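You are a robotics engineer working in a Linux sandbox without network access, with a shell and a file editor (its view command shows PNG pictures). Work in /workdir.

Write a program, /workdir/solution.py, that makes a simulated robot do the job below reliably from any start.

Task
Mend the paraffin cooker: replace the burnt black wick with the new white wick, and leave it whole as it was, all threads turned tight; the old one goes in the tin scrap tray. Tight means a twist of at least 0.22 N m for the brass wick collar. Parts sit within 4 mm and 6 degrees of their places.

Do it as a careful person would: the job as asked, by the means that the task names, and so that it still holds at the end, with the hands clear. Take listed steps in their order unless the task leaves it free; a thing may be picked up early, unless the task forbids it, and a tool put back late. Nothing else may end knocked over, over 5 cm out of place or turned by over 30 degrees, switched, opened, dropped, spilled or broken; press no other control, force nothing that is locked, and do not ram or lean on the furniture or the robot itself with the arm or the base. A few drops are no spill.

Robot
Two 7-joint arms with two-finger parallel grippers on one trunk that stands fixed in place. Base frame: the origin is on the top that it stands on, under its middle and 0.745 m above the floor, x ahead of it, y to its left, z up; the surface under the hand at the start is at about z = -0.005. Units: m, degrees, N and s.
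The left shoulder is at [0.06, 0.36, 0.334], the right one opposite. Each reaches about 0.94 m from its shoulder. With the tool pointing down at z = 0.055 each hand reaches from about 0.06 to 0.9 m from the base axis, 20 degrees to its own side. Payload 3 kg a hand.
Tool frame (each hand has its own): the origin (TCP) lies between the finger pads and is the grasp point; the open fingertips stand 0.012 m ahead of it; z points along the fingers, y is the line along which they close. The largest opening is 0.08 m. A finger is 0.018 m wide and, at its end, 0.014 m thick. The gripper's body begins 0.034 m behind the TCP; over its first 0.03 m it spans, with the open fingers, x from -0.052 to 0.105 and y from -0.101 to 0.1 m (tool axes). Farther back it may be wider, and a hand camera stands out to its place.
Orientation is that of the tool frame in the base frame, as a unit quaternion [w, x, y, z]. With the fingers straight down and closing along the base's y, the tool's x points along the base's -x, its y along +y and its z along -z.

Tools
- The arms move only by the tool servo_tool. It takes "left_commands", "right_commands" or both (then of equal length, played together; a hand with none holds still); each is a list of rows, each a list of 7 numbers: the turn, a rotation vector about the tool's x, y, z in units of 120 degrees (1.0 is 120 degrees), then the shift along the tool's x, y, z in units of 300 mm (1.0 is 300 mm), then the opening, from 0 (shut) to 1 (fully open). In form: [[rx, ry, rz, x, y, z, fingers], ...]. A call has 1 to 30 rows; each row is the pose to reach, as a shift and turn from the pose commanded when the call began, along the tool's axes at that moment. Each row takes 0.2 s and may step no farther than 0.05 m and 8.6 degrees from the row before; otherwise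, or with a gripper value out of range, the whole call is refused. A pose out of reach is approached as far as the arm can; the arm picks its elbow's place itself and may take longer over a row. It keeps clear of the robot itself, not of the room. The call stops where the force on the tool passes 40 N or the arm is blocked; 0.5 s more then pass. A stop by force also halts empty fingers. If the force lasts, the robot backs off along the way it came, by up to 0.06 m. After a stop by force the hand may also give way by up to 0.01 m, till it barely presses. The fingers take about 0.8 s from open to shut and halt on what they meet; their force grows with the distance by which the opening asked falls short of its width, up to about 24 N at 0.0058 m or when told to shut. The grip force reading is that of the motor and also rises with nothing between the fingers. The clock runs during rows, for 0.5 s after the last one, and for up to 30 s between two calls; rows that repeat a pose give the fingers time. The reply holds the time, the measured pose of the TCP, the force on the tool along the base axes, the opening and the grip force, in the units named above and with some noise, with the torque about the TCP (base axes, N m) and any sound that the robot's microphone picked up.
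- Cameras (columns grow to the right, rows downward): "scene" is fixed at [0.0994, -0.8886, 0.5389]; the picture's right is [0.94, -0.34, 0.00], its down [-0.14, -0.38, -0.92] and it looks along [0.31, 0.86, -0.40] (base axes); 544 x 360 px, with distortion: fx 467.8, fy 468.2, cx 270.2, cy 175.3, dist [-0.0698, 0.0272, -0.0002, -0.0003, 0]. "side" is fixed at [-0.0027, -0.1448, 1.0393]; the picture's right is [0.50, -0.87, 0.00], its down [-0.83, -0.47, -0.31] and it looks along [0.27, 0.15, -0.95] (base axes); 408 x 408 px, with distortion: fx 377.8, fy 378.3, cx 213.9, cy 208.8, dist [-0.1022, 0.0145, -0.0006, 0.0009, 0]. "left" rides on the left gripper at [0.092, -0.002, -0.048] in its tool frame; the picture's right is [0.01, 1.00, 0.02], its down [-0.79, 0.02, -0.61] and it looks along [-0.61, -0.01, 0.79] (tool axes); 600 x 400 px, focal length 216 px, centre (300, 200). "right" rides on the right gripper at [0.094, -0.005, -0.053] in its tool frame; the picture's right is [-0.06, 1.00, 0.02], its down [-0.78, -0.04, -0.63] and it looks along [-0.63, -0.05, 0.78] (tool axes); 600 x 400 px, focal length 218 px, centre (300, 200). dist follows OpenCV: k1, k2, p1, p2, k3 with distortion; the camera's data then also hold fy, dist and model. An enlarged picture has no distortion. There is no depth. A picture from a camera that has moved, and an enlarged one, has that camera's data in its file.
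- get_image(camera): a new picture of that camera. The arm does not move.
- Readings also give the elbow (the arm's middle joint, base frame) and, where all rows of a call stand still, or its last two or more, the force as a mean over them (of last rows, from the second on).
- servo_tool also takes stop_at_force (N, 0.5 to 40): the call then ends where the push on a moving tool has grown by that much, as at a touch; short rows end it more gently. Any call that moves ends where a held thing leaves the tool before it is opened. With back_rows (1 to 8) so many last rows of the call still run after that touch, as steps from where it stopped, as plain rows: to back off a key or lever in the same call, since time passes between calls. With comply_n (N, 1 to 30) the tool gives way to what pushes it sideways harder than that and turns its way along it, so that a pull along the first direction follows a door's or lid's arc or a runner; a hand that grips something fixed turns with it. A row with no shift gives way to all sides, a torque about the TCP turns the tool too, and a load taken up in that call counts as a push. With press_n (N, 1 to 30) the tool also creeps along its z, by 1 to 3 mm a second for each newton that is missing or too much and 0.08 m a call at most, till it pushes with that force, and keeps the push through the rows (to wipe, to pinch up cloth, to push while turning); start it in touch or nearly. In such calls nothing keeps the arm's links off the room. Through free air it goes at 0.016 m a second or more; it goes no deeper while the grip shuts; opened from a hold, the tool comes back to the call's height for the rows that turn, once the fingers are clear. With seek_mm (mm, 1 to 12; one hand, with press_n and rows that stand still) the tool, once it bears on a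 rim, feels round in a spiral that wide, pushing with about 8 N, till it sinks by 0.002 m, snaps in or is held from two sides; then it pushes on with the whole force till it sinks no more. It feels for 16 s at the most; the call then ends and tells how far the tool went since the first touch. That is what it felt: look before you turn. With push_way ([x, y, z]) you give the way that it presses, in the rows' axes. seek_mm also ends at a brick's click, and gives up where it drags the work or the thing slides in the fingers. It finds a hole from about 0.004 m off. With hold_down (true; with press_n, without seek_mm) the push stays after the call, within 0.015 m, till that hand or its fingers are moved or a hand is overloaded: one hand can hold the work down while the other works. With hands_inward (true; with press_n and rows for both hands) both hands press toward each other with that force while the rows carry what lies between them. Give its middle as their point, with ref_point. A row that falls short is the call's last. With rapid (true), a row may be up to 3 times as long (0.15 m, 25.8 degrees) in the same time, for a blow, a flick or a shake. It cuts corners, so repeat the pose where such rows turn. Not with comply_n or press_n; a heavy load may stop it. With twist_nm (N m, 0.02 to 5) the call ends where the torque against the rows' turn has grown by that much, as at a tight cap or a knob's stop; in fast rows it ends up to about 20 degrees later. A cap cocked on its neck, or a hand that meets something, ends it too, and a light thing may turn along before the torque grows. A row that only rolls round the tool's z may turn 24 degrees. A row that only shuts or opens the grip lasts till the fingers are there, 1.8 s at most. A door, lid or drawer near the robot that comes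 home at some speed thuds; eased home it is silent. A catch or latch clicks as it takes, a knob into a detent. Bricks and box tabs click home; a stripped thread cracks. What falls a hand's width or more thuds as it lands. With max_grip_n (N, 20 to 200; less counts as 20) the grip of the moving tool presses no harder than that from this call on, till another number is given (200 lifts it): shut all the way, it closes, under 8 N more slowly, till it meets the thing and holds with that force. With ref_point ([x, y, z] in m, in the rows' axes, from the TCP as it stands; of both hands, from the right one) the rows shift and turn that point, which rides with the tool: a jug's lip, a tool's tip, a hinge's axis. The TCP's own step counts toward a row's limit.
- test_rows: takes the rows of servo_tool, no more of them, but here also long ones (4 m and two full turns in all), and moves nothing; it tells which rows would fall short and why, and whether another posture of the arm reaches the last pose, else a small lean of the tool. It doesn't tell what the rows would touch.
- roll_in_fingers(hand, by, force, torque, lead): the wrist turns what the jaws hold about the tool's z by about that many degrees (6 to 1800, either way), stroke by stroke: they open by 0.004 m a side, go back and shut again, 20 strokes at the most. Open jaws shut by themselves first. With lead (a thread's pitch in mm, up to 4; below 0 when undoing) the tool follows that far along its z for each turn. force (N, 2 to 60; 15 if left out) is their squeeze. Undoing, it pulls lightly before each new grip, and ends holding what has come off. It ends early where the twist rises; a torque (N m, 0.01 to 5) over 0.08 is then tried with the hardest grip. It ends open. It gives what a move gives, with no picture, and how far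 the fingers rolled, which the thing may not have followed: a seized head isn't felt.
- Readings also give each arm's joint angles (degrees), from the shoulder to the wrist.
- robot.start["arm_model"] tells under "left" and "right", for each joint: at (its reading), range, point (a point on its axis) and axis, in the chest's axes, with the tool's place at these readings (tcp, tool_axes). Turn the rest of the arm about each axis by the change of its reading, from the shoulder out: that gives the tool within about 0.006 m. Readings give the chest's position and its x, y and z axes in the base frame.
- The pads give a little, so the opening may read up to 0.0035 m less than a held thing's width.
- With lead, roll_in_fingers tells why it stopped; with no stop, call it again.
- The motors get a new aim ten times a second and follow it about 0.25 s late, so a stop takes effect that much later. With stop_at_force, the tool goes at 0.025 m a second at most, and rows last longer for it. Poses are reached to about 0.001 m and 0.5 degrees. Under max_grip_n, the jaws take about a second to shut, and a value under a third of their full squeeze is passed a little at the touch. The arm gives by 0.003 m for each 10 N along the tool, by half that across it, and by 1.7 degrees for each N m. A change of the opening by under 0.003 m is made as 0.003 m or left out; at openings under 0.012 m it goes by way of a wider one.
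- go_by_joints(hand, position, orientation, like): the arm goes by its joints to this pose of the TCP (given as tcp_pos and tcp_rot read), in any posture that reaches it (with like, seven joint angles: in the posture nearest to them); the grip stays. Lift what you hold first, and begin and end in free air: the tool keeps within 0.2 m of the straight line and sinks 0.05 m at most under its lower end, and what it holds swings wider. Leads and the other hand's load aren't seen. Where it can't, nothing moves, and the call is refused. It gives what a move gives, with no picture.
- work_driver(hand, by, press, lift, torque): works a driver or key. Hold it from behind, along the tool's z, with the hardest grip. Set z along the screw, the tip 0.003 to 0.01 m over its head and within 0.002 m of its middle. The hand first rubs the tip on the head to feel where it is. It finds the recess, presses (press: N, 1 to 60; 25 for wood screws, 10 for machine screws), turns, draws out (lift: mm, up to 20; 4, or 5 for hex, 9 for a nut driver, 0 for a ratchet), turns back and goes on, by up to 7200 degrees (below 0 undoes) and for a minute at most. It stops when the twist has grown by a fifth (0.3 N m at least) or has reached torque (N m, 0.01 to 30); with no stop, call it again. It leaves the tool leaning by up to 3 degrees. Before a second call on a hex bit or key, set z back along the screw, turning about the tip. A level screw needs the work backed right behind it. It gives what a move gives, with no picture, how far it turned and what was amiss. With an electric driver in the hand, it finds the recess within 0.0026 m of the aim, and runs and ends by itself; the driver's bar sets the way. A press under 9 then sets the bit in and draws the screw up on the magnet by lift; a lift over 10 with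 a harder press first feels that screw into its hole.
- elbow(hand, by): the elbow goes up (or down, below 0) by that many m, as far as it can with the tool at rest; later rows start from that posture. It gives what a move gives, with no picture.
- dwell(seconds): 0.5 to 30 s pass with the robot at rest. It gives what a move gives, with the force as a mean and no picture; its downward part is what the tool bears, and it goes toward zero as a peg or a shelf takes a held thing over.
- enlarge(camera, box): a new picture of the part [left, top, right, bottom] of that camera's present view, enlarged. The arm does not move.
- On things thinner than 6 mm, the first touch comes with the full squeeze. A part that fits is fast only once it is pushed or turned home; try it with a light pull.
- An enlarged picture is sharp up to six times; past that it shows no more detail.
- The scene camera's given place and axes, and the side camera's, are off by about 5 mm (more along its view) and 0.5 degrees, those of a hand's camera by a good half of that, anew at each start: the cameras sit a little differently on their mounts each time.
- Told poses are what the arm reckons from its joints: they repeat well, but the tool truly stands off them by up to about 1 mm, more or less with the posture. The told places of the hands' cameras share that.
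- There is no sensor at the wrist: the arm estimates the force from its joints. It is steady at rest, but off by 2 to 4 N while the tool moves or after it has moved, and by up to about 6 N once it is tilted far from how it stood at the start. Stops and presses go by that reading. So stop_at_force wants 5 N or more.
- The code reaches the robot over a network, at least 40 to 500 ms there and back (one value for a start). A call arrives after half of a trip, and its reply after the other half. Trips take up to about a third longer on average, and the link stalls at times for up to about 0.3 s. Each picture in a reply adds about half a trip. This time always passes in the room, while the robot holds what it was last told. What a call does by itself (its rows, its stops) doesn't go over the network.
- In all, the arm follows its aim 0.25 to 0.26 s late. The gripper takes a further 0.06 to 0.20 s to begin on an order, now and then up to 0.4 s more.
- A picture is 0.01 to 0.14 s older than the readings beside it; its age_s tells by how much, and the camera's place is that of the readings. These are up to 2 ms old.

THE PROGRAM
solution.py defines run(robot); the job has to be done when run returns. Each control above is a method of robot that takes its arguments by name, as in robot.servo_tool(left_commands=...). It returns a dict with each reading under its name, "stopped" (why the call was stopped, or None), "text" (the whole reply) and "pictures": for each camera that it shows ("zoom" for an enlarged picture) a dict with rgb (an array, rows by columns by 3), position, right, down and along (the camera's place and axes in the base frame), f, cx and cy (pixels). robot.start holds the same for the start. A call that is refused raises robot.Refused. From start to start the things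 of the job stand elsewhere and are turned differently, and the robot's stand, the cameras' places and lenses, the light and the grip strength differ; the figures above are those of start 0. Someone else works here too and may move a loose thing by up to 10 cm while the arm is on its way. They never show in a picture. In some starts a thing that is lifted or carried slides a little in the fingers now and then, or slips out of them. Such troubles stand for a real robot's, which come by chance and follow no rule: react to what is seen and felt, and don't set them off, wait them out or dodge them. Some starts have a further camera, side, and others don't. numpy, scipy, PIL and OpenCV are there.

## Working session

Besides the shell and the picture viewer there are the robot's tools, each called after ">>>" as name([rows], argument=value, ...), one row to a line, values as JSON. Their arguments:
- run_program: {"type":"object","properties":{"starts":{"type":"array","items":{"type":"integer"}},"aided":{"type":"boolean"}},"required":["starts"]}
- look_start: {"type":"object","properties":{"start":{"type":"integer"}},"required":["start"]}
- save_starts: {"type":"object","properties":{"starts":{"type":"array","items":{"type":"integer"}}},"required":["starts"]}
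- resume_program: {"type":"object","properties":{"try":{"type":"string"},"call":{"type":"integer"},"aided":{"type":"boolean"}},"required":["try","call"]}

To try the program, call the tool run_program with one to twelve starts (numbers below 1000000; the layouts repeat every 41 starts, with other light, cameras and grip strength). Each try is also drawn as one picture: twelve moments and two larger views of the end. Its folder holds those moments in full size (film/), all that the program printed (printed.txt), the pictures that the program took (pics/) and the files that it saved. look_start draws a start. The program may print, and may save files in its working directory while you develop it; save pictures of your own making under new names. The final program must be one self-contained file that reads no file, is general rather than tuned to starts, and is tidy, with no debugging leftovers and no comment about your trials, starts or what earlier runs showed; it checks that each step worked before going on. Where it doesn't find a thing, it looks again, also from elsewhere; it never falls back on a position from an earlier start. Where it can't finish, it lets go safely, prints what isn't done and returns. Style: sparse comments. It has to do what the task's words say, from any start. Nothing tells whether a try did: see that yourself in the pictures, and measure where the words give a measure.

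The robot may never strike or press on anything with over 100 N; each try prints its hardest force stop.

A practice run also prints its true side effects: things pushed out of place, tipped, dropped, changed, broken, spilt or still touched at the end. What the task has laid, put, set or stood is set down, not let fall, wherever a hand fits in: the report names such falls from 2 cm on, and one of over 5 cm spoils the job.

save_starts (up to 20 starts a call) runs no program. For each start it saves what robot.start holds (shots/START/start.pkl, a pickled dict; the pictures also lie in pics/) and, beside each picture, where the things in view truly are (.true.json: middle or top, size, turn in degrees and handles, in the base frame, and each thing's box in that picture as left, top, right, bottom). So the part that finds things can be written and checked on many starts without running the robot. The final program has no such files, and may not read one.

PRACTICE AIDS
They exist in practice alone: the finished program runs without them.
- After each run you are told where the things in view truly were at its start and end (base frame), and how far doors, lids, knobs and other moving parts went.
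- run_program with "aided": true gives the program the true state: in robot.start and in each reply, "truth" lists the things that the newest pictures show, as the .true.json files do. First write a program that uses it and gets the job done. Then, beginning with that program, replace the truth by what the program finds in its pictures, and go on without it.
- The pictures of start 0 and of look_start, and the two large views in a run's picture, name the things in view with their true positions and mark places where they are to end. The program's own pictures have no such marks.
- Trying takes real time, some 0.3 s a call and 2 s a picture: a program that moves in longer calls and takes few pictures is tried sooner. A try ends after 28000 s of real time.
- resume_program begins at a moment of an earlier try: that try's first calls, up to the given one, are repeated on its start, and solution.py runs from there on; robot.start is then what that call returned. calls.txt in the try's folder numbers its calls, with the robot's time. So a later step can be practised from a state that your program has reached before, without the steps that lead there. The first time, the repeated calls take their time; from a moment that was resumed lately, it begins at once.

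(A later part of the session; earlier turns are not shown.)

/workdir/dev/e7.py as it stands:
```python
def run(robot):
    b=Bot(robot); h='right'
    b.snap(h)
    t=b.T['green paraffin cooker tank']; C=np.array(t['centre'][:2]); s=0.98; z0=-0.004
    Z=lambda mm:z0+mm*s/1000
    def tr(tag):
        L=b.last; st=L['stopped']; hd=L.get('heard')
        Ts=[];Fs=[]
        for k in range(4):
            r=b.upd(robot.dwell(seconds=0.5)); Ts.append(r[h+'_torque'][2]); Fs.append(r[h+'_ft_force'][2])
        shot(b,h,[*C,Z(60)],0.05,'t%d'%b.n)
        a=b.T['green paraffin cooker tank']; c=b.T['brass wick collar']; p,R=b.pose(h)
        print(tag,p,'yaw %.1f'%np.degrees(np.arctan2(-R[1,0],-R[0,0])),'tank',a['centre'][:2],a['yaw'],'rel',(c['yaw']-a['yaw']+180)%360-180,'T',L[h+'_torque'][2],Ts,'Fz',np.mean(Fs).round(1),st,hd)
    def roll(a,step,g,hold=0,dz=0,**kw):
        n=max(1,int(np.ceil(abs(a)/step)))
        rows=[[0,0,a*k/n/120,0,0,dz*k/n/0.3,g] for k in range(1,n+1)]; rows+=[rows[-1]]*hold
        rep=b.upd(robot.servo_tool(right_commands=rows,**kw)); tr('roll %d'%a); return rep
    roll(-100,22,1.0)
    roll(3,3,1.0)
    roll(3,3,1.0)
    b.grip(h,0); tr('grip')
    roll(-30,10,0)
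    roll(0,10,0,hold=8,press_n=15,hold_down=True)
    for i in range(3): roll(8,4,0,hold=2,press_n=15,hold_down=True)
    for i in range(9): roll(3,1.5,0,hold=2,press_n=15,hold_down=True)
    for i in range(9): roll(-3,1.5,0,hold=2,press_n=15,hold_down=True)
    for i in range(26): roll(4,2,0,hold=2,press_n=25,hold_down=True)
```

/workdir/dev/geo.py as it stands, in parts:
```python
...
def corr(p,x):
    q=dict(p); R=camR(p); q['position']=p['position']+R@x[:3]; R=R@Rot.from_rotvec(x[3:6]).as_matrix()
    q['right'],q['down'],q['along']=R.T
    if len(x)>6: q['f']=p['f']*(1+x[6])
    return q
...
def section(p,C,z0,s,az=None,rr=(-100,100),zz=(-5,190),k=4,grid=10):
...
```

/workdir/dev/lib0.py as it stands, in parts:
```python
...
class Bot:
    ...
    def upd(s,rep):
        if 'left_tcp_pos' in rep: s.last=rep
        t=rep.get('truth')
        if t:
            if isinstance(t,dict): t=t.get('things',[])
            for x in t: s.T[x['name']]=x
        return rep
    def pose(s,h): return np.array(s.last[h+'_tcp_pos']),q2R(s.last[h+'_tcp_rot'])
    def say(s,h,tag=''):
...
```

```bash
cd /workdir && mkdir -p src && cat > src/a_geom.py <<'E'
"""Mend the paraffin cooker: take it apart, swap the wick and build it up again.

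Things are found by fitting solid models to the edges in the hand cameras' pictures.
Poses are 4x4 matrices in the base frame; models are in mm at scale 1.
"""
import itertools

import cv2
import numpy as np
from scipy import ndimage
from scipy.spatial.transform import Rotation

UP = np.array([0.0, 0.0, 1.0])


class Trouble(Exception):
    """A step can't be done."""


class Lost(Exception):
    """The part isn't in the fingers."""


# ---------------------------------------------------------------- geometry

def rot(axis, degrees):
    c, s = np.cos(np.radians(degrees)), np.sin(np.radians(degrees))
    i, j = {"x": (1, 2), "y": (2, 0), "z": (0, 1)}[axis]
    T = np.eye(4)
    T[i, i], T[i, j], T[j, i], T[j, j] = c, -s, s, c
    return T


def shift(x=0.0, y=0.0, z=0.0):
    T = np.eye(4)
    T[:3, 3] = x, y, z
    return T


def turn(vector):
    T = np.eye(4)
    T[:3, :3] = cv2.Rodrigues(np.radians(np.asarray(vector, float)))[0]
    return T


def turn_of(T):
    return Rotation.from_matrix(T[:3, :3]).as_rotvec(degrees=True)


def about(point, T):
    return shift(*point) @ T @ shift(*-np.asarray(point))


def inv(T):
    return np.linalg.inv(T)


def apply(T, points):
    return np.asarray(points, float) @ T[:3, :3].T + T[:3, 3]


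def norm(v):
    return np.linalg.norm(v, axis=-1)


def unit(v):
    return v / np.maximum(norm(v), 1e-12)[..., None]


def wrap(angle, period=360.0):
    return (angle + period / 2) % period - period / 2


def bearing(v):
    return float(np.degrees(np.arctan2(v[1], v[0])))


def way(degrees):
    a = np.radians(degrees)
    return np.stack([np.cos(a), np.sin(a), 0 * a], -1)


def tilt(T):
    return float(np.degrees(np.arccos(np.clip(T[2, 2], -1, 1))))


def levelled(T):
    """The same pose with its z axis swung upright about its origin."""
    axis = np.cross(T[:3, 2], UP)
    axis = unit(axis) if norm(axis) > 1e-6 else T[:3, 0]
    return about(T[:3, 3], turn(axis * tilt(T))) @ T


def grid(*axes):
    return np.stack(np.meshgrid(*axes, indexing="ij"), -1).reshape(-1, len(axes))


def span(reach, step):
    n = int(np.ceil(reach / step - 1e-9))
    return np.arange(-n, n + 1) * step


# ---------------------------------------------------------------- models

class Shape:
    """Upright rings (r_in, r_out, z0, z1[, x, y]), boxes (pose, half sizes) and rods (a, b, r)."""

    def __init__(self, rings=(), boxes=(), rods=(), pace=2.5):
        self.rings = [tuple(r) + (0.0, 0.0)[:6 - len(r)] for r in rings]
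        self.boxes = [(T, inv(T), np.array(half, float)) for T, half in boxes]
        self.rods = [(np.array(a, float), np.array(b, float), r) for a, b, r in rods]
        self.pace = pace
        edges, circles = [], set()
        for r_in, r_out, z0, z1, x, y in self.rings:
            circles |= {(r, z, x, y) for r in (r_in, r_out) if r for z in (z0, z1)}
        for r, z, x, y in sorted(circles):
            a = np.linspace(0, 360, int(np.clip(6.3 * r / pace, 16, 110)), endpoint=False)
            edges.append(np.hstack([r * way(a) + [x, y, z], way(a + 90)]))
        for T, _, half in self.boxes:
            corners = grid(*[(-h, h) for h in half])
            for a, b in itertools.combinations(corners, 2):
                if np.count_nonzero(a - b) == 1:
                    edges.append(self.line(apply(T, a), apply(T, b)))
        self.edges = np.vstack(edges) if edges else np.zeros((0, 6))

    def line(self, a, b):
        n = int(norm(b - a) / self.pace) - 1
        t = (np.arange(n)[:, None] + 1) / max(n + 1, 1)
        return np.hstack([a + t * (b - a), np.tile(unit(b - a), (len(t), 1))])

    def outline(self, eye):
        """Points and tangents of the edges and silhouettes, as seen from eye."""
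        found = [self.edges]
        for _, r, z0, z1, x, y in self.rings:
            to_eye = eye[:2] - [x, y]
            if norm(to_eye) > 1.3 * r:
                for side in (-1, 1):
                    p = r * way(bearing(to_eye) + side * np.degrees(np.arccos(r / norm(to_eye))))
                    found.append(self.line(p + [x, y, z0], p + [x, y, z1]))
        for a, b, r in self.rods:
            aside = r * unit(np.cross(b - a, eye - a))
            found += [self.line(a + aside, b + aside), self.line(a - aside, b - aside)]
        return np.vstack(found)

    def hides(self, points, eye, skin=0.3):
        """Which of the lines from points to eye run through the shape."""
        d = eye - points
        d = np.where(np.abs(d) < 1e-9, 1e-9, d)
        hit = np.zeros(len(points), bool)
        flat = (d[:, :2] ** 2).sum(1)
        for r_in, r_out, z0, z1, x, y in self.rings:
            q = points[:, :2] - [x, y]
            middle = -(q * d[:, :2]).sum(1) / flat
            miss = (q ** 2).sum(1) - middle ** 2 * flat
            outer = np.sqrt(np.maximum((r_out - skin) ** 2 - miss, 0) / flat)
            inner = np.sqrt(np.maximum((r_in + skin) ** 2 - miss, 0) / flat) * (r_in > 0)
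            ta, tb = (z0 + skin - points[:, 2]) / d[:, 2], (z1 - skin - points[:, 2]) / d[:, 2]
            lo = np.maximum(np.maximum(np.minimum(ta, tb), middle - outer), 0)
            hi = np.minimum(np.minimum(np.maximum(ta, tb), middle + outer), 1)
            hit |= (lo < hi) & ((lo < middle - inner) | (hi > middle + inner))
        for _, back, half in self.boxes:
            q, e = apply(back, points), d @ back[:3, :3].T
            e = np.where(np.abs(e) < 1e-9, 1e-9, e)
            ta, tb = (skin - half - q) / e, (half - skin - q) / e
            hit |= np.maximum(np.minimum(ta, tb).max(1), 0) < np.minimum(np.maximum(ta, tb).min(1), 1)
        for a, b, r in self.rods:
            n = np.cross(d, b - a)
            nn = np.maximum((n ** 2).sum(1), 1e-9)
            w = a - points
            t = (np.cross(w, b - a) * n).sum(1) / nn
            s = (np.cross(w, d) * n).sum(1) / nn
            hit |= (((w * n).sum(1) ** 2 < nn * (r - skin) ** 2) & (t > 0) & (t < 1)
                    & (s > -0.03) & (s < 1.03))
        return hit


def block(x0, x1, y0, y1, z0, z1, frame=np.eye(4)):
    return (frame @ shift((x0 + x1) / 2, (y0 + y1) / 2, (z0 + z1) / 2),
            (abs(x1 - x0) / 2, abs(y1 - y0) / 2, abs(z1 - z0) / 2))


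def fins(count, r0, r1, thick, z0, z1):
    return [block(r0, r1, -thick / 2, thick / 2, z0, z1, rot("z", 360 * k / count)) for k in range(count)]


def hoop(r, z, wire):
    return [(r * way(a) + z * UP, r * way(a + 22.5) + z * UP, wire) for a in np.arange(0, 360, 22.5)]


def hand_shape(width):
    """What of the hand its own camera sees."""
    w = width * 500
    boxes = [block(-52, 35, -101, 101, -100, -33)]
    for s in (-1, 1):
        boxes += [block(-10.5, 10.5, s * (w - 0.5), s * (w + 16), -9, 13.5),
                  block(-12, 12, s * (w + 3), s * (w + 29), -40, -2)]
    return Shape(boxes=boxes, pace=50)


class Body:
    def __init__(self, shape, pose, scale=1.0, name=""):
        self.shape, self.pose, self.scale, self.name = shape, pose, scale, name

    def at(self, pose):
        return Body(self.shape, pose, self.scale, self.name)

    def world(self, points):
        return apply(self.pose, np.asarray(points) * self.scale / 1000)

    def local(self, points):
        return apply(inv(self.pose), points) * 1000 / self.scale

    def hides(self, points, eye):
        return self.shape.hides(self.local(points), self.local(eye))


E
cat > src/c_vision.py <<'E'
# ---------------------------------------------------------------- vision

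def sample(image, uv):
    """Bilinear values at picture points of any shape; zero outside."""
    flat = np.clip(uv.reshape(-1, 2) - 0.5, -9, 9999).astype(np.float32)
    n = len(flat)
    flat = np.pad(flat, ((0, -n % 1024 + 1024 * (n == 0)), (0, 0))).reshape(-1, 1024, 2)
    values = cv2.remap(image, flat, None, cv2.INTER_LINEAR)
    return values.reshape(-1, *image.shape[2:])[:n].reshape(uv.shape[:-1] + image.shape[2:])


class View:
    """A hand camera's picture. fix, shared with the arm, corrects the camera's told pose."""

    def __init__(self, picture, hand, fix):
        self.rgb = picture["rgb"]
        self.f, self.centre = picture["f"], np.array([picture["cx"], picture["cy"]])
        self.told = np.eye(4)
        self.told[:3] = np.stack([picture[k] for k in ("right", "down", "along", "position")], 1)
        self.hand, self.fix = hand, fix
        self.tone = np.log(cv2.GaussianBlur(self.rgb.astype(np.float32), (0, 0), 1.0) + 25)
        self.grain = float(np.median(norm(np.gradient(self.tone, axis=1)))) + 0.001
        self.fields = {}

    @property
    def pose(self):
        return self.told @ shift(*self.fix[:3]) @ turn(self.fix[3:])

    @property
    def eye(self):
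        return self.pose[:3, 3]

    def project(self, points):
        q = apply(inv(self.pose), points)
        return self.centre + self.f * q[..., :2] / np.maximum(q[..., 2:], 1e-3)

    def rays(self, uv):
        q = (uv - self.centre) / self.f
        return unit(np.concatenate([q, np.ones_like(q[..., :1])], -1) @ self.pose[:3, :3].T)

    def pixels(self, length, point):
        return self.f * length / max(apply(inv(self.pose), point)[2], 0.03)

    def shows(self, points, others=()):
        uv = self.project(points)
        seen = np.all((uv > 3) & (uv < np.array(self.rgb.shape[1::-1]) - 3), -1)
        for body in (*others, self.hand):
            seen[seen] = ~body.hides(points[seen], self.eye)
        return seen

    def outline(self, body, others=(), framed=True):
        """The body's visible edge points (its own axes) and their normals in the picture."""
        edges = body.shape.outline(body.local(self.eye))
        points = body.world(edges[:, :3])
        edges = edges[self.shows(points, (body, *others)) if framed else ~body.hides(points, self.eye)]
        return edges, self.normals(body.world(edges[:, :3]), body.world(edges[:, :3] + edges[:, 3:]))[1]

    def normals(self, points, onward):
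        uv = self.project(points)
        along = unit(self.project(onward) - uv)
        return uv, along[..., ::-1] * [-1, 1]

    def field(self, blur):
        """Edge direction as a doubled angle, of length near 1 on a clear edge."""
        level = int(np.clip(np.round(2 * np.log2(max(blur, 0.7))), -1, 8))
        if level not in self.fields:
            sigma = 2 ** (level / 2)
            gy, gx = np.gradient(self.tone, axis=(0, 1))
            xx, yy, xy = (gx * gx).sum(2), (gy * gy).sum(2), (gx * gy).sum(2)
            field = np.dstack([xx - yy, 2 * xy]) / (xx + yy + (4 * self.grain) ** 2)[..., None]
            field = cv2.GaussianBlur(field, (0, 0), sigma) * np.hypot(1, sigma / 1.6)
            self.fields[level] = (field / np.maximum(norm(field), 1)[..., None]).astype(np.float32)
        return self.fields[level]

    def agreement(self, uv, normals, blur):
        field = sample(self.field(blur), uv)
        nx, ny = normals[..., 0], normals[..., 1]
        return field[..., 0] * (nx * nx - ny * ny) + field[..., 1] * 2 * nx * ny

    def edges_near(self, uv, normals, reach):
        """The likeliest edge along each normal, and how far to trust it."""
        steps = np.arange(-np.ceil(2 * reach) - 2, np.ceil(2 * reach) + 3)
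        line = uv[:, None] + steps[:, None] * normals[:, None]
        along = normals[:, None, ::-1] * [-1, 1]
        profile = sum(sample(self.tone, line + k * along) for k in (-2, 0, 2)) / 3
        slope = norm(profile[:, 2:] - profile[:, :-2]) / 2
        slope[np.any(profile[..., 0] < 3, 1)] = 0
        a, b, c = slope[:, :-2], slope[:, 1:-1], slope[:, 2:]
        clear = b ** 2 / (b ** 2 + (3 * self.grain) ** 2)
        worth = (b > a) * (b >= c) * clear * np.sqrt(b) * np.exp(-0.5 * (steps[2:-2] / reach) ** 2)
        i, k = np.arange(len(uv)), worth.argmax(1)
        a, b, c = a[i, k], b[i, k], c[i, k]
        offset = steps[2:-2][k] + np.clip(0.5 * (c - a) / np.maximum(2 * b - a - c, 1e-6), -0.5, 0.5)
        return uv + offset[:, None] * normals, clear[i, k] * (worth[i, k] > 0)


def pair_edges(view, bodies, others, reach):
    """Per body: model points, normals, the picture's edge points and their weights."""
    pairs = []
    for body in bodies:
        edges, normals = view.outline(body, [b for b in (*bodies, *others) if b is not body])
        points = body.world(edges[:, :3])
        width = max(view.pixels(reach, points.mean(0)), 1.2) if len(points) else 1.2
        pairs.append((edges[:, :3], normals, *view.edges_near(view.project(points), normals, width), width))
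    return pairs


def solve(views, build, x, spread, pairs, rounds=3):
    """Robust least squares on paired edges; spread is the prior width of each parameter about 0."""
    def misses(x):
        bodies = build(x)
        return np.concatenate([((view.project(body.world(p[0])) - p[2]) * p[1]).sum(1)
                               for view, row in zip(views, pairs) for body, p in zip(bodies, row)])

    trust = np.concatenate([p[3] for row in pairs for p in row])
    width = np.concatenate([np.full(len(p[3]), p[4] / 2) for row in pairs for p in row])
    for _ in range(rounds):
        r = misses(x)
        J = np.stack([(misses(x + d * 1e-3) - r) * 1e3 for d in np.diag(spread)], 1)
        w = trust / (1 + (r / width) ** 2) / (4 * width) ** 2
        x = x - spread * np.linalg.solve(J.T @ (w[:, None] * J) + np.eye(len(x)), J.T @ (w * r) + x / spread)
    build(x)
    return x


def refine(views, build, spread, others=(), reaches=(0.0015, 0.001, 0.0006, 0.0005), x=None):
    """Adjust the parameters of build(x), a list of bodies, till their edges lie on the pictures'."""
    spread = np.array(spread, float)
    x = np.zeros(len(spread)) if x is None else x
    for reach in reaches:
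        bodies = build(x)
        x = solve(views, build, x, spread, [pair_edges(v, bodies, others, reach) for v in views])
    return x


def match(views, body, others=(), tolerance=0.0004):
    """The share of the body's visible outline that the pictures bear out."""
    values = []
    for view in views:
        edges, normals = view.outline(body, others)
        points = body.world(edges[:, :3])
        if len(points):
            values.append(view.agreement(view.project(points), normals, view.pixels(tolerance, points.mean(0))))
    return float(np.concatenate(values).sum() / (sum(map(len, values)) + 5)) if values else 0.0


def match_moves(views, body, moves, tolerance, others=(), most=160):
    """match() for many small rigid moves of the body at once."""
    total, count = np.zeros(len(moves)), 5
    for view in views:
        edges, _ = view.outline(body, others)
        if not len(edges):
            continue
        edges = edges[np.linspace(0, len(edges) - 1, min(most, len(edges))).astype(int)]
        ends = np.stack([body.world(edges[:, :3]), body.world(edges[:, :3] + edges[:, 3:])])
        blur = view.pixels(tolerance, ends[0].mean(0))
        for i in range(0, len(moves), 2000):
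            M = moves[i:i + 2000]
            moved = ends[:, None] @ M[:, :3, :3].transpose(0, 2, 1) + M[:, None, :3, 3]
            total[i:i + 2000] += view.agreement(*view.normals(*moved), blur).sum(1)
        count += len(edges)
    return total / count


def shifts(offsets):
    moves = np.tile(np.eye(4), (len(offsets), 1, 1))
    moves[:, :offsets.shape[1], 3] = offsets
    return moves


E
cat > dev/dv.py <<'E'
import sys,pickle,glob,time
for f in sorted(glob.glob('/workdir/src/*.py')): exec(compile(open(f).read(),f,'exec'))
np.set_printoptions(precision=4,suppress=True,linewidth=180)
def load(f): return pickle.load(open(f,'rb'))
def oldview(f,fix,h='right'):
    p=load(f); r=p['reading']; q=r[h+'_tcp_rot']
    T=shift(*r[h+'_tcp_pos']); T[:3,:3]=Rotation.from_quat([*q[1:],q[0]]).as_matrix()
    v=View(p,Body(hand_shape(r[h+'_width']),T),fix); v.T=p['T']; v.name=f; return v
def draw(v,bodies,others=(),k=1.5,txt=''):
    im=(255*(v.rgb[...,::-1]/255.)**0.65).astype('u1'); im=cv2.resize(im,None,fx=k,fy=k,interpolation=cv2.INTER_CUBIC if k>1 else cv2.INTER_AREA)
    cols=[(0,255,255),(255,255,0),(255,0,255),(0,0,255),(0,255,0),(255,120,0),(255,255,255),(0,128,255)]
    for i,b in enumerate(bodies):
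        e,n=v.outline(b,[o for o in (*bodies,*others) if o is not b])
        for u in v.project(b.world(e[:,:3]))*k-0.5:
            cv2.circle(im,(int(u[0]*16),int(u[1]*16)),10,cols[i%8],-1,cv2.LINE_AA,4)
    im=np.ascontiguousarray(im[::-1,::-1]); cv2.putText(im,txt,(4,14),0,0.5,(0,255,255),1); return im
def sheet(ims,cols,f='/workdir/v/a.png'):
    h=max(i.shape[0] for i in ims); w=max(i.shape[1] for i in ims); rows=(len(ims)+cols-1)//cols
    M=np.zeros((rows*h,cols*w,3),np.uint8)
    for k,i in enumerate(ims): M[k//cols*h:k//cols*h+i.shape[0],k%cols*w:k%cols*w+i.shape[1]]=i
    if M.shape[1]>1800: M=cv2.resize(M,None,fx=1800/M.shape[1],fy=1800/M.shape[1],interpolation=cv2.INTER_AREA)
    cv2.imwrite(f,M)
E
cat > dev/m1.py <<'E'
from dv import *
fix=np.zeros(6); D='/workdir/runs/005_start15/'
views=[oldview(D+'%s_%d.pkl'%(n,i),fix) for n in('l1','l2') for i in range(4)]
cas=Shape([(34.3,37.6,0,66.6)],fins(2,37.6,64.3,5.8,43,63))
s=0.98; P=shift(0.396,-0.217,-0.004)
body=Body(cas,P@shift(z=0.0748*s)@rot('z',-131),s)
pairs=[]
for v in views:
    mv=shifts(grid(span(0.008,0.0007),span(0.008,0.0007))@v.pose[:3,:2].T)
    sc=match_moves([v],body,mv,0.0005); b=body.at(mv[sc.argmax()]@body.pose); print(sc.max(),mv[sc.argmax()][:3,3])
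    pairs.append([(*p[:4],30) for p in pair_edges(v,[b],(),0.001)])
def build(x):
    fix[:]=x[:6]; return [body.at(shift(*x[6:9])@body.pose)]
sp=np.array([.003]*3+[.3]*3+[.001]*3)
x=solve(views,build,np.zeros(9),sp*5,pairs,5); print(x)
x=refine(views,build,sp,x=x); print(x,match(views,build(x)[0]))
np.save('/workdir/dev/fix15.npy',x)
import geo
def sec(f,**kw):
    p=geo.corr(load(f),np.r_[x[:3],np.radians(x[3:6])]); c=np.array(p['T']['green paraffin cooker tank']['centre'][:2])+x[6:8]
    return geo.section(p,c,-0.004+x[8],s,**kw)
def rz(fs,rr=(0,45),zz=(40,165),k=7):
    vs=[oldview(f,fix) for f in fs]; c=np.r_[vs[0].T['green paraffin cooker tank']['centre'][:2],-0.004]+x[6:9]
    r=np.arange(rr[0]*k,rr[1]*k)/k; z=np.arange(zz[1]*k,zz[0]*k,-1)/k
    acc=np.zeros((len(z),len(r)))
    for v in vs:
        gy,gx=np.gradient(v.tone,axis=(0,1)); g=np.dstack([gx,gy]).astype('f4')
        for a in range(0,360,6):
            Pp=c+(r[None,:,None]*way(a)+z[:,None,None]*UP)*s/1000
            uv,n=v.normals(Pp,Pp+way(a+90)*1e-3)
            acc+=np.sqrt(norm(sample(gx,uv)*n[...,:1]+sample(gy,uv)*n[...,1:]))
    im=cv2.applyColorMap(cv2.normalize(acc,None,0,255,cv2.NORM_MINMAX).astype('u1'),cv2.COLORMAP_INFERNO)
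    for a in range(rr[0],rr[1],5):
        cv2.putText(im,str(a),(int((a-rr[0])*k)-6,10),0,0.3,(255,255,255))
        for b in range(zz[0],zz[1],5):
            cv2.circle(im,(int((a-rr[0])*k),int((zz[1]-b)*k)),0,(255,255,0),-1)
            cv2.putText(im,str(b),(0,int((zz[1]-b)*k)+3),0,0.3,(255,255,255))
    mx=(ndimage.maximum_filter(acc,11)==acc)&(acc>np.percentile(acc,85))
    print(fs[0][-9:],sorted([(round(float(r[j]),1),round(float(z[i]),1),int(100*acc[i,j]/acc.max())) for i,j in zip(*np.nonzero(mx)) if r[j]>3],key=lambda t:-t[2])[:12])
    return im
ims=[rz([D+'l%d_%d.pkl'%(l,i) for i in range(4)]) for l in (1,2,3,4,5)]
ims.append(rz([D+'l1_%d.pkl'%(i) for i in range(4)],rr=(80,105),zz=(0,70)))
sheet(ims,6)
E
cd dev && time python3 m1.py
```

```text
0.5130180082534745 [ 0.0014  0.0001 -0.    ]
0.6067287187172827 [0.0011 0.0001 0.0008]
0.5763422346128029 [-0.0008  0.0007  0.0012]
0.6543026973747841 [-0.0012 -0.0006  0.0008]
0.6573384212110804 [ 0.002   0.0009 -0.0001]
0.6166006847490179 [0.0011 0.0001 0.0008]
0.7200239878888608 [-0.0008  0.0007  0.0012]
0.6670274677856165 [-0.0011  0.0001  0.0008]
[ 0.0003 -0.0015 -0.0014  0.0869 -0.1825 -0.0124 -0.0001 -0.0001 -0.0004]
[ 0.0004 -0.0018 -0.0012 -0.0073 -0.2243 -0.0035 -0.0001 -0.0002 -0.0005] 0.6885181080560714
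/l1_0.pkl [(33.7, 141.4, 100), (37.7, 141.3, 82), (27.7, 147.6, 81), (32.9, 145.7, 69), (7.9, 160.6, 62), (38.7, 136.9, 62), (38.0, 75.4, 61), (35.1, 143.7, 60), (36.7, 146.3, 58), (40.9, 75.4, 56), (27.3, 150.3, 55), (36.1, 149.0, 54)]
/l2_0.pkl [(14.4, 144.9, 100), (18.3, 144.9, 94), (33.7, 141.4, 91), (26.3, 142.4, 67), (18.9, 139.9, 67), (37.9, 141.4, 66), (17.7, 149.1, 60), (14.1, 149.0, 60), (15.0, 139.3, 59), (23.3, 142.7, 57), (19.1, 136.4, 56), (15.7, 131.7, 56)]
/l3_0.pkl [(14.6, 144.9, 100), (18.3, 144.9, 92), (18.6, 141.1, 66), (26.1, 142.3, 63), (17.7, 149.3, 57), (15.0, 139.7, 57), (26.4, 85.3, 56), (23.4, 142.7, 55), (14.1, 148.9, 54), (22.0, 141.3, 54), (19.0, 137.4, 54), (15.6, 133.9, 54)]
/l4_0.pkl [(14.6, 144.9, 100), (18.6, 95.6, 66), (18.3, 144.7, 65), (27.7, 72.3, 64), (18.6, 141.3, 63), (20.7, 87.9, 59), (22.3, 72.4, 59), (21.3, 78.0, 57), (15.3, 137.1, 56), (18.9, 139.4, 55), (19.0, 138.0, 55), (15.6, 133.9, 54)]
/l5_0.pkl [(12.1, 89.4, 100), (15.4, 89.4, 89), (15.7, 87.1, 76), (16.0, 85.1, 75), (15.0, 93.1, 66), (21.0, 87.4, 66), (12.6, 85.4, 66), (22.1, 78.9, 63), (12.7, 83.3, 61), (27.7, 71.7, 61), (11.9, 92.9, 60), (16.4, 80.6, 59)]
/l1_0.pkl [(92.0, 57.1, 100), (95.4, 47.0, 73), (89.0, 64.9, 71), (97.7, 40.9, 71), (99.4, 57.1, 68), (99.7, 35.3, 68), (103.4, 25.0, 63), (92.3, 50.3, 61), (104.9, 20.7, 61), (95.0, 41.6, 57), (90.6, 54.4, 56), (87.7, 57.3, 54)]
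real	1m3.845s
user	0m59.034s
sys	0m6.478s
```

View /workdir/v/a.png

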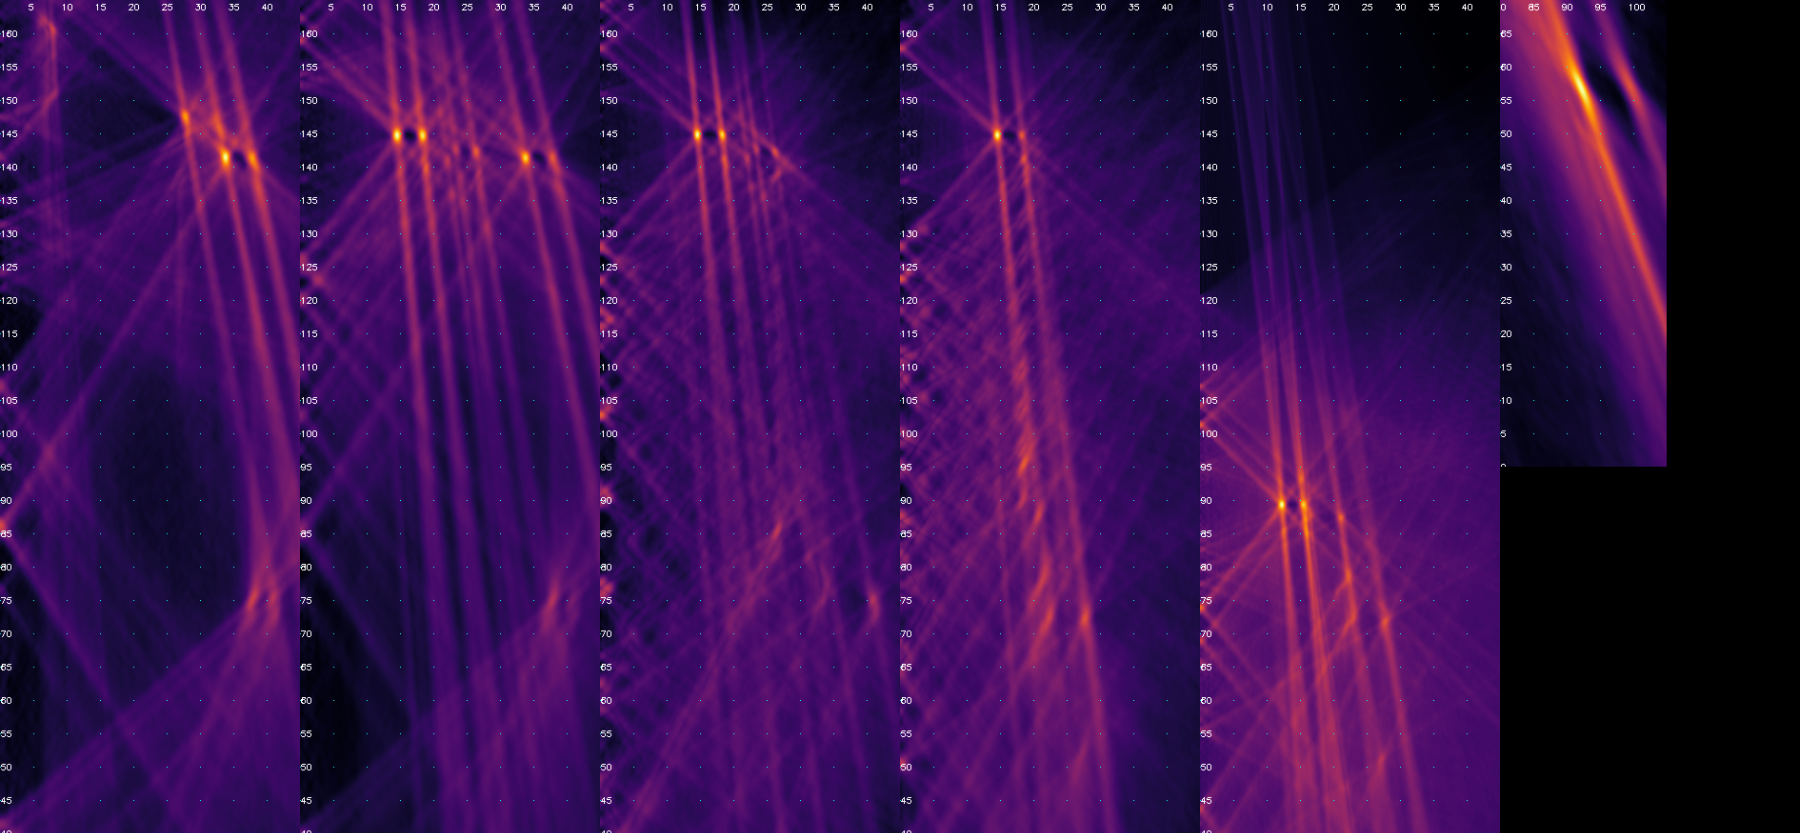

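```bash
cd /workdir && ls -la . dev src runs v | head -120 && cat src/a_geom.py
```

```text
.:
total 56
drwxr-xr-x  9 agent agent 4096 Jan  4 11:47 .
drwxr-xr-x 22 root  root  4096 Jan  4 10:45 ..
drwxr-xr-x  2 agent agent 4096 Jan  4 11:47 dev
-rw-r--r--  1 agent agent  681 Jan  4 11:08 mont.py
drwxr-xr-x  2 agent agent 4096 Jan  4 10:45 pics
drwxr-xr-x 11 agent agent 4096 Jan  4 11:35 runs
drwxr-xr-x 42 agent agent 4096 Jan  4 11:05 shots
-rw-r--r--  1 agent agent 5398 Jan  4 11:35 solution.py
drwxr-xr-x  2 agent agent 4096 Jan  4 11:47 src
drwxr-xr-x  3 agent agent 4096 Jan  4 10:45 start0
-rw-r--r--  1 agent agent 1579 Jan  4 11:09 top.py
-rw-r--r--  1 agent agent  263 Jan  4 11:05 tr.py
drwxr-xr-x  2 agent agent 4096 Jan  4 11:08 v

dev:
total 56
drwxr-xr-x 2 agent agent 4096 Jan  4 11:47 .
drwxr-xr-x 9 agent agent 4096 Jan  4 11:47 ..
-rw-r--r-- 1 agent agent 1520 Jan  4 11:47 dv.py
-rw-r--r-- 1 agent agent 1290 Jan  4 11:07 e1.py
-rw-r--r-- 1 agent agent  925 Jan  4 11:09 e2.py
-rw-r--r-- 1 agent agent 3124 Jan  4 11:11 e3.py
-rw-r--r-- 1 agent agent  292 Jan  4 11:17 e4.py
-rw-r--r-- 1 agent agent 2403 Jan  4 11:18 e5.py
-rw-r--r-- 1 agent agent 1827 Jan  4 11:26 e6.py
-rw-r--r-- 1 agent agent 1431 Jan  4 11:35 e7.py
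-rw-r--r-- 1 agent agent  200 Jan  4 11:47 fix15.npy
-rw-r--r-- 1 agent agent 1475 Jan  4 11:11 geo.py
-rw-r--r-- 1 agent agent 3967 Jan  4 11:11 lib0.py
-rw-r--r-- 1 agent agent 2457 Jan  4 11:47 m1.py

runs:
total 44
drwxr-xr-x 11 agent agent 4096 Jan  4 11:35 .
drwxr-xr-x  9 agent agent 4096 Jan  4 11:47 ..
drwxr-xr-x  4 agent agent 4096 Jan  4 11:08 003_start3
drwxr-xr-x  4 agent agent 4096 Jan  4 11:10 004_start3
drwxr-xr-x  4 agent agent 4096 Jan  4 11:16 005_start15
drwxr-xr-x  4 agent agent 4096 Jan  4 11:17 006_start15
drwxr-xr-x  4 agent agent 4096 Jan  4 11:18 007_start15
drwxr-xr-x  4 agent agent 4096 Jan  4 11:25 008_start15
drwxr-xr-x  4 agent agent 4096 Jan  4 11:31 009_start15
drwxr-xr-x  4 agent agent 4096 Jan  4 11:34 010_start15
drwxr-xr-x  4 agent agent 4096 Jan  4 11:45 011_start15

src:
total 24
drwxr-xr-x 2 agent agent 4096 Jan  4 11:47 .
drwxr-xr-x 9 agent agent 4096 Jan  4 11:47 ..
-rw-r--r-- 1 agent agent 7423 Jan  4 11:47 a_geom.py
-rw-r--r-- 1 agent agent 7896 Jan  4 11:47 c_vision.py

v:
total 11068
drwxr-xr-x 2 agent agent    4096 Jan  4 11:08 .
drwxr-xr-x 9 agent agent    4096 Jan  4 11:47 ..
-rw-r--r-- 1 agent agent 1629697 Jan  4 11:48 a.png
-rw-r--r-- 1 agent agent 3146153 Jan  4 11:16 b.png
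-rw-r--r-- 1 agent agent 3425580 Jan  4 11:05 scenes.png
-rw-r--r-- 1 agent agent 3115081 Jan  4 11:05 sides.png
"""Mend the paraffin cooker: take it apart, swap the wick and build it up again.

Things are found by fitting solid models to the edges in the hand cameras' pictures.
Poses are 4x4 matrices in the base frame; models are in mm at scale 1.
"""
import itertools

import cv2
import numpy as np
from scipy import ndimage
from scipy.spatial.transform import Rotation

UP = np.array([0.0, 0.0, 1.0])


class Trouble(Exception):
    """A step can't be done."""


class Lost(Exception):
    """The part isn't in the fingers."""


# ---------------------------------------------------------------- geometry

def rot(axis, degrees):
    c, s = np.cos(np.radians(degrees)), np.sin(np.radians(degrees))
    i, j = {"x": (1, 2), "y": (2, 0), "z": (0, 1)}[axis]
    T = np.eye(4)
    T[i, i], T[i, j], T[j, i], T[j, j] = c, -s, s, c
    return T


def shift(x=0.0, y=0.0, z=0.0):
    T = np.eye(4)
    T[:3, 3] = x, y, z
    return T


def turn(vector):
    T = np.eye(4)
    T[:3, :3] = cv2.Rodrigues(np.radians(np.asarray(vector, float)))[0]
    return T


def turn_of(T):
    return Rotation.from_matrix(T[:3, :3]).as_rotvec(degrees=True)


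def about(point, T):
    return shift(*point) @ T @ shift(*-np.asarray(point))


def inv(T):
    return np.linalg.inv(T)


def apply(T, points):
    return np.asarray(points, float) @ T[:3, :3].T + T[:3, 3]


def norm(v):
    return np.linalg.norm(v, axis=-1)


def unit(v):
    return v / np.maximum(norm(v), 1e-12)[..., None]


def wrap(angle, period=360.0):
    return (angle + period / 2) % period - period / 2


def bearing(v):
    return float(np.degrees(np.arctan2(v[1], v[0])))


def way(degrees):
    a = np.radians(degrees)
    return np.stack([np.cos(a), np.sin(a), 0 * a], -1)


def tilt(T):
    return float(np.degrees(np.arccos(np.clip(T[2, 2], -1, 1))))


def levelled(T):
    """The same pose with its z axis swung upright about its origin."""
    axis = np.cross(T[:3, 2], UP)
    axis = unit(axis) if norm(axis) > 1e-6 else T[:3, 0]
    return about(T[:3, 3], turn(axis * tilt(T))) @ T


def grid(*axes):
    return np.stack(np.meshgrid(*axes, indexing="ij"), -1).reshape(-1, len(axes))


def span(reach, step):
    n = int(np.ceil(reach / step - 1e-9))
    return np.arange(-n, n + 1) * step


# ---------------------------------------------------------------- models

class Shape:
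    """Upright rings (r_in, r_out, z0, z1[, x, y]), boxes (pose, half sizes) and rods (a, b, r)."""

    def __init__(self, rings=(), boxes=(), rods=(), pace=2.5):
        self.rings = [tuple(r) + (0.0, 0.0)[:6 - len(r)] for r in rings]
        self.boxes = [(T, inv(T), np.array(half, float)) for T, half in boxes]
        self.rods = [(np.array(a, float), np.array(b, float), r) for a, b, r in rods]
        self.pace = pace
        edges, circles = [], set()
        for r_in, r_out, z0, z1, x, y in self.rings:
            circles |= {(r, z, x, y) for r in (r_in, r_out) if r for z in (z0, z1)}
        for r, z, x, y in sorted(circles):
            a = np.linspace(0, 360, int(np.clip(6.3 * r / pace, 16, 110)), endpoint=False)
            edges.append(np.hstack([r * way(a) + [x, y, z], way(a + 90)]))
        for T, _, half in self.boxes:
            corners = grid(*[(-h, h) for h in half])
            for a, b in itertools.combinations(corners, 2):
                if np.count_nonzero(a - b) == 1:
                    edges.append(self.line(apply(T, a), apply(T, b)))
        self.edges = np.vstack(edges) if edges else np.zeros((0, 6))

    def line(self, a, b):
        n = int(norm(b - a) / self.pace) - 1
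        t = (np.arange(n)[:, None] + 1) / max(n + 1, 1)
        return np.hstack([a + t * (b - a), np.tile(unit(b - a), (len(t), 1))])

    def outline(self, eye):
        """Points and tangents of the edges and silhouettes, as seen from eye."""
        found = [self.edges]
        for _, r, z0, z1, x, y in self.rings:
            to_eye = eye[:2] - [x, y]
            if norm(to_eye) > 1.3 * r:
                for side in (-1, 1):
                    p = r * way(bearing(to_eye) + side * np.degrees(np.arccos(r / norm(to_eye))))
                    found.append(self.line(p + [x, y, z0], p + [x, y, z1]))
        for a, b, r in self.rods:
            aside = r * unit(np.cross(b - a, eye - a))
            found += [self.line(a + aside, b + aside), self.line(a - aside, b - aside)]
        return np.vstack(found)

    def hides(self, points, eye, skin=0.3):
        """Which of the lines from points to eye run through the shape."""
        d = eye - points
        d = np.where(np.abs(d) < 1e-9, 1e-9, d)
        hit = np.zeros(len(points), bool)
        flat = (d[:, :2] ** 2).sum(1)
        for r_in, r_out, z0, z1, x, y in self.rings:
            q = points[:, :2] - [x, y]
            middle = -(q * d[:, :2]).sum(1) / flat
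            miss = (q ** 2).sum(1) - middle ** 2 * flat
            outer = np.sqrt(np.maximum((r_out - skin) ** 2 - miss, 0) / flat)
            inner = np.sqrt(np.maximum((r_in + skin) ** 2 - miss, 0) / flat) * (r_in > 0)
            ta, tb = (z0 + skin - points[:, 2]) / d[:, 2], (z1 - skin - points[:, 2]) / d[:, 2]
            lo = np.maximum(np.maximum(np.minimum(ta, tb), middle - outer), 0)
            hi = np.minimum(np.minimum(np.maximum(ta, tb), middle + outer), 1)
            hit |= (lo < hi) & ((lo < middle - inner) | (hi > middle + inner))
        for _, back, half in self.boxes:
            q, e = apply(back, points), d @ back[:3, :3].T
            e = np.where(np.abs(e) < 1e-9, 1e-9, e)
            ta, tb = (skin - half - q) / e, (half - skin - q) / e
            hit |= np.maximum(np.minimum(ta, tb).max(1), 0) < np.minimum(np.maximum(ta, tb).min(1), 1)
        for a, b, r in self.rods:
            n = np.cross(d, b - a)
            nn = np.maximum((n ** 2).sum(1), 1e-9)
            w = a - points
            t = (np.cross(w, b - a) * n).sum(1) / nn
            s = (np.cross(w, d) * n).sum(1) / nn
            hit |= (((w * n).sum(1) ** 2 < nn * (r - skin) ** 2) & (t > 0) & (t < 1)
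                    & (s > -0.03) & (s < 1.03))
        return hit


def block(x0, x1, y0, y1, z0, z1, frame=np.eye(4)):
    return (frame @ shift((x0 + x1) / 2, (y0 + y1) / 2, (z0 + z1) / 2),
            (abs(x1 - x0) / 2, abs(y1 - y0) / 2, abs(z1 - z0) / 2))


def fins(count, r0, r1, thick, z0, z1):
    return [block(r0, r1, -thick / 2, thick / 2, z0, z1, rot("z", 360 * k / count)) for k in range(count)]


def hoop(r, z, wire):
    return [(r * way(a) + z * UP, r * way(a + 22.5) + z * UP, wire) for a in np.arange(0, 360, 22.5)]


def hand_shape(width):
    """What of the hand its own camera sees."""
    w = width * 500
    boxes = [block(-52, 35, -101, 101, -100, -33)]
    for s in (-1, 1):
        boxes += [block(-10.5, 10.5, s * (w - 0.5), s * (w + 16), -9, 13.5),
                  block(-12, 12, s * (w + 3), s * (w + 29), -40, -2)]
    return Shape(boxes=boxes, pace=50)


class Body:
    def __init__(self, shape, pose, scale=1.0, name=""):
        self.shape, self.pose, self.scale, self.name = shape, pose, scale, name

    def at(self, pose):
        return Body(self.shape, pose, self.scale, self.name)

    def world(self, points):
        return apply(self.pose, np.asarray(points) * self.scale / 1000)

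    def local(self, points):
        return apply(inv(self.pose), points) * 1000 / self.scale

    def hides(self, points, eye):
        return self.shape.hides(self.local(points), self.local(eye))
```

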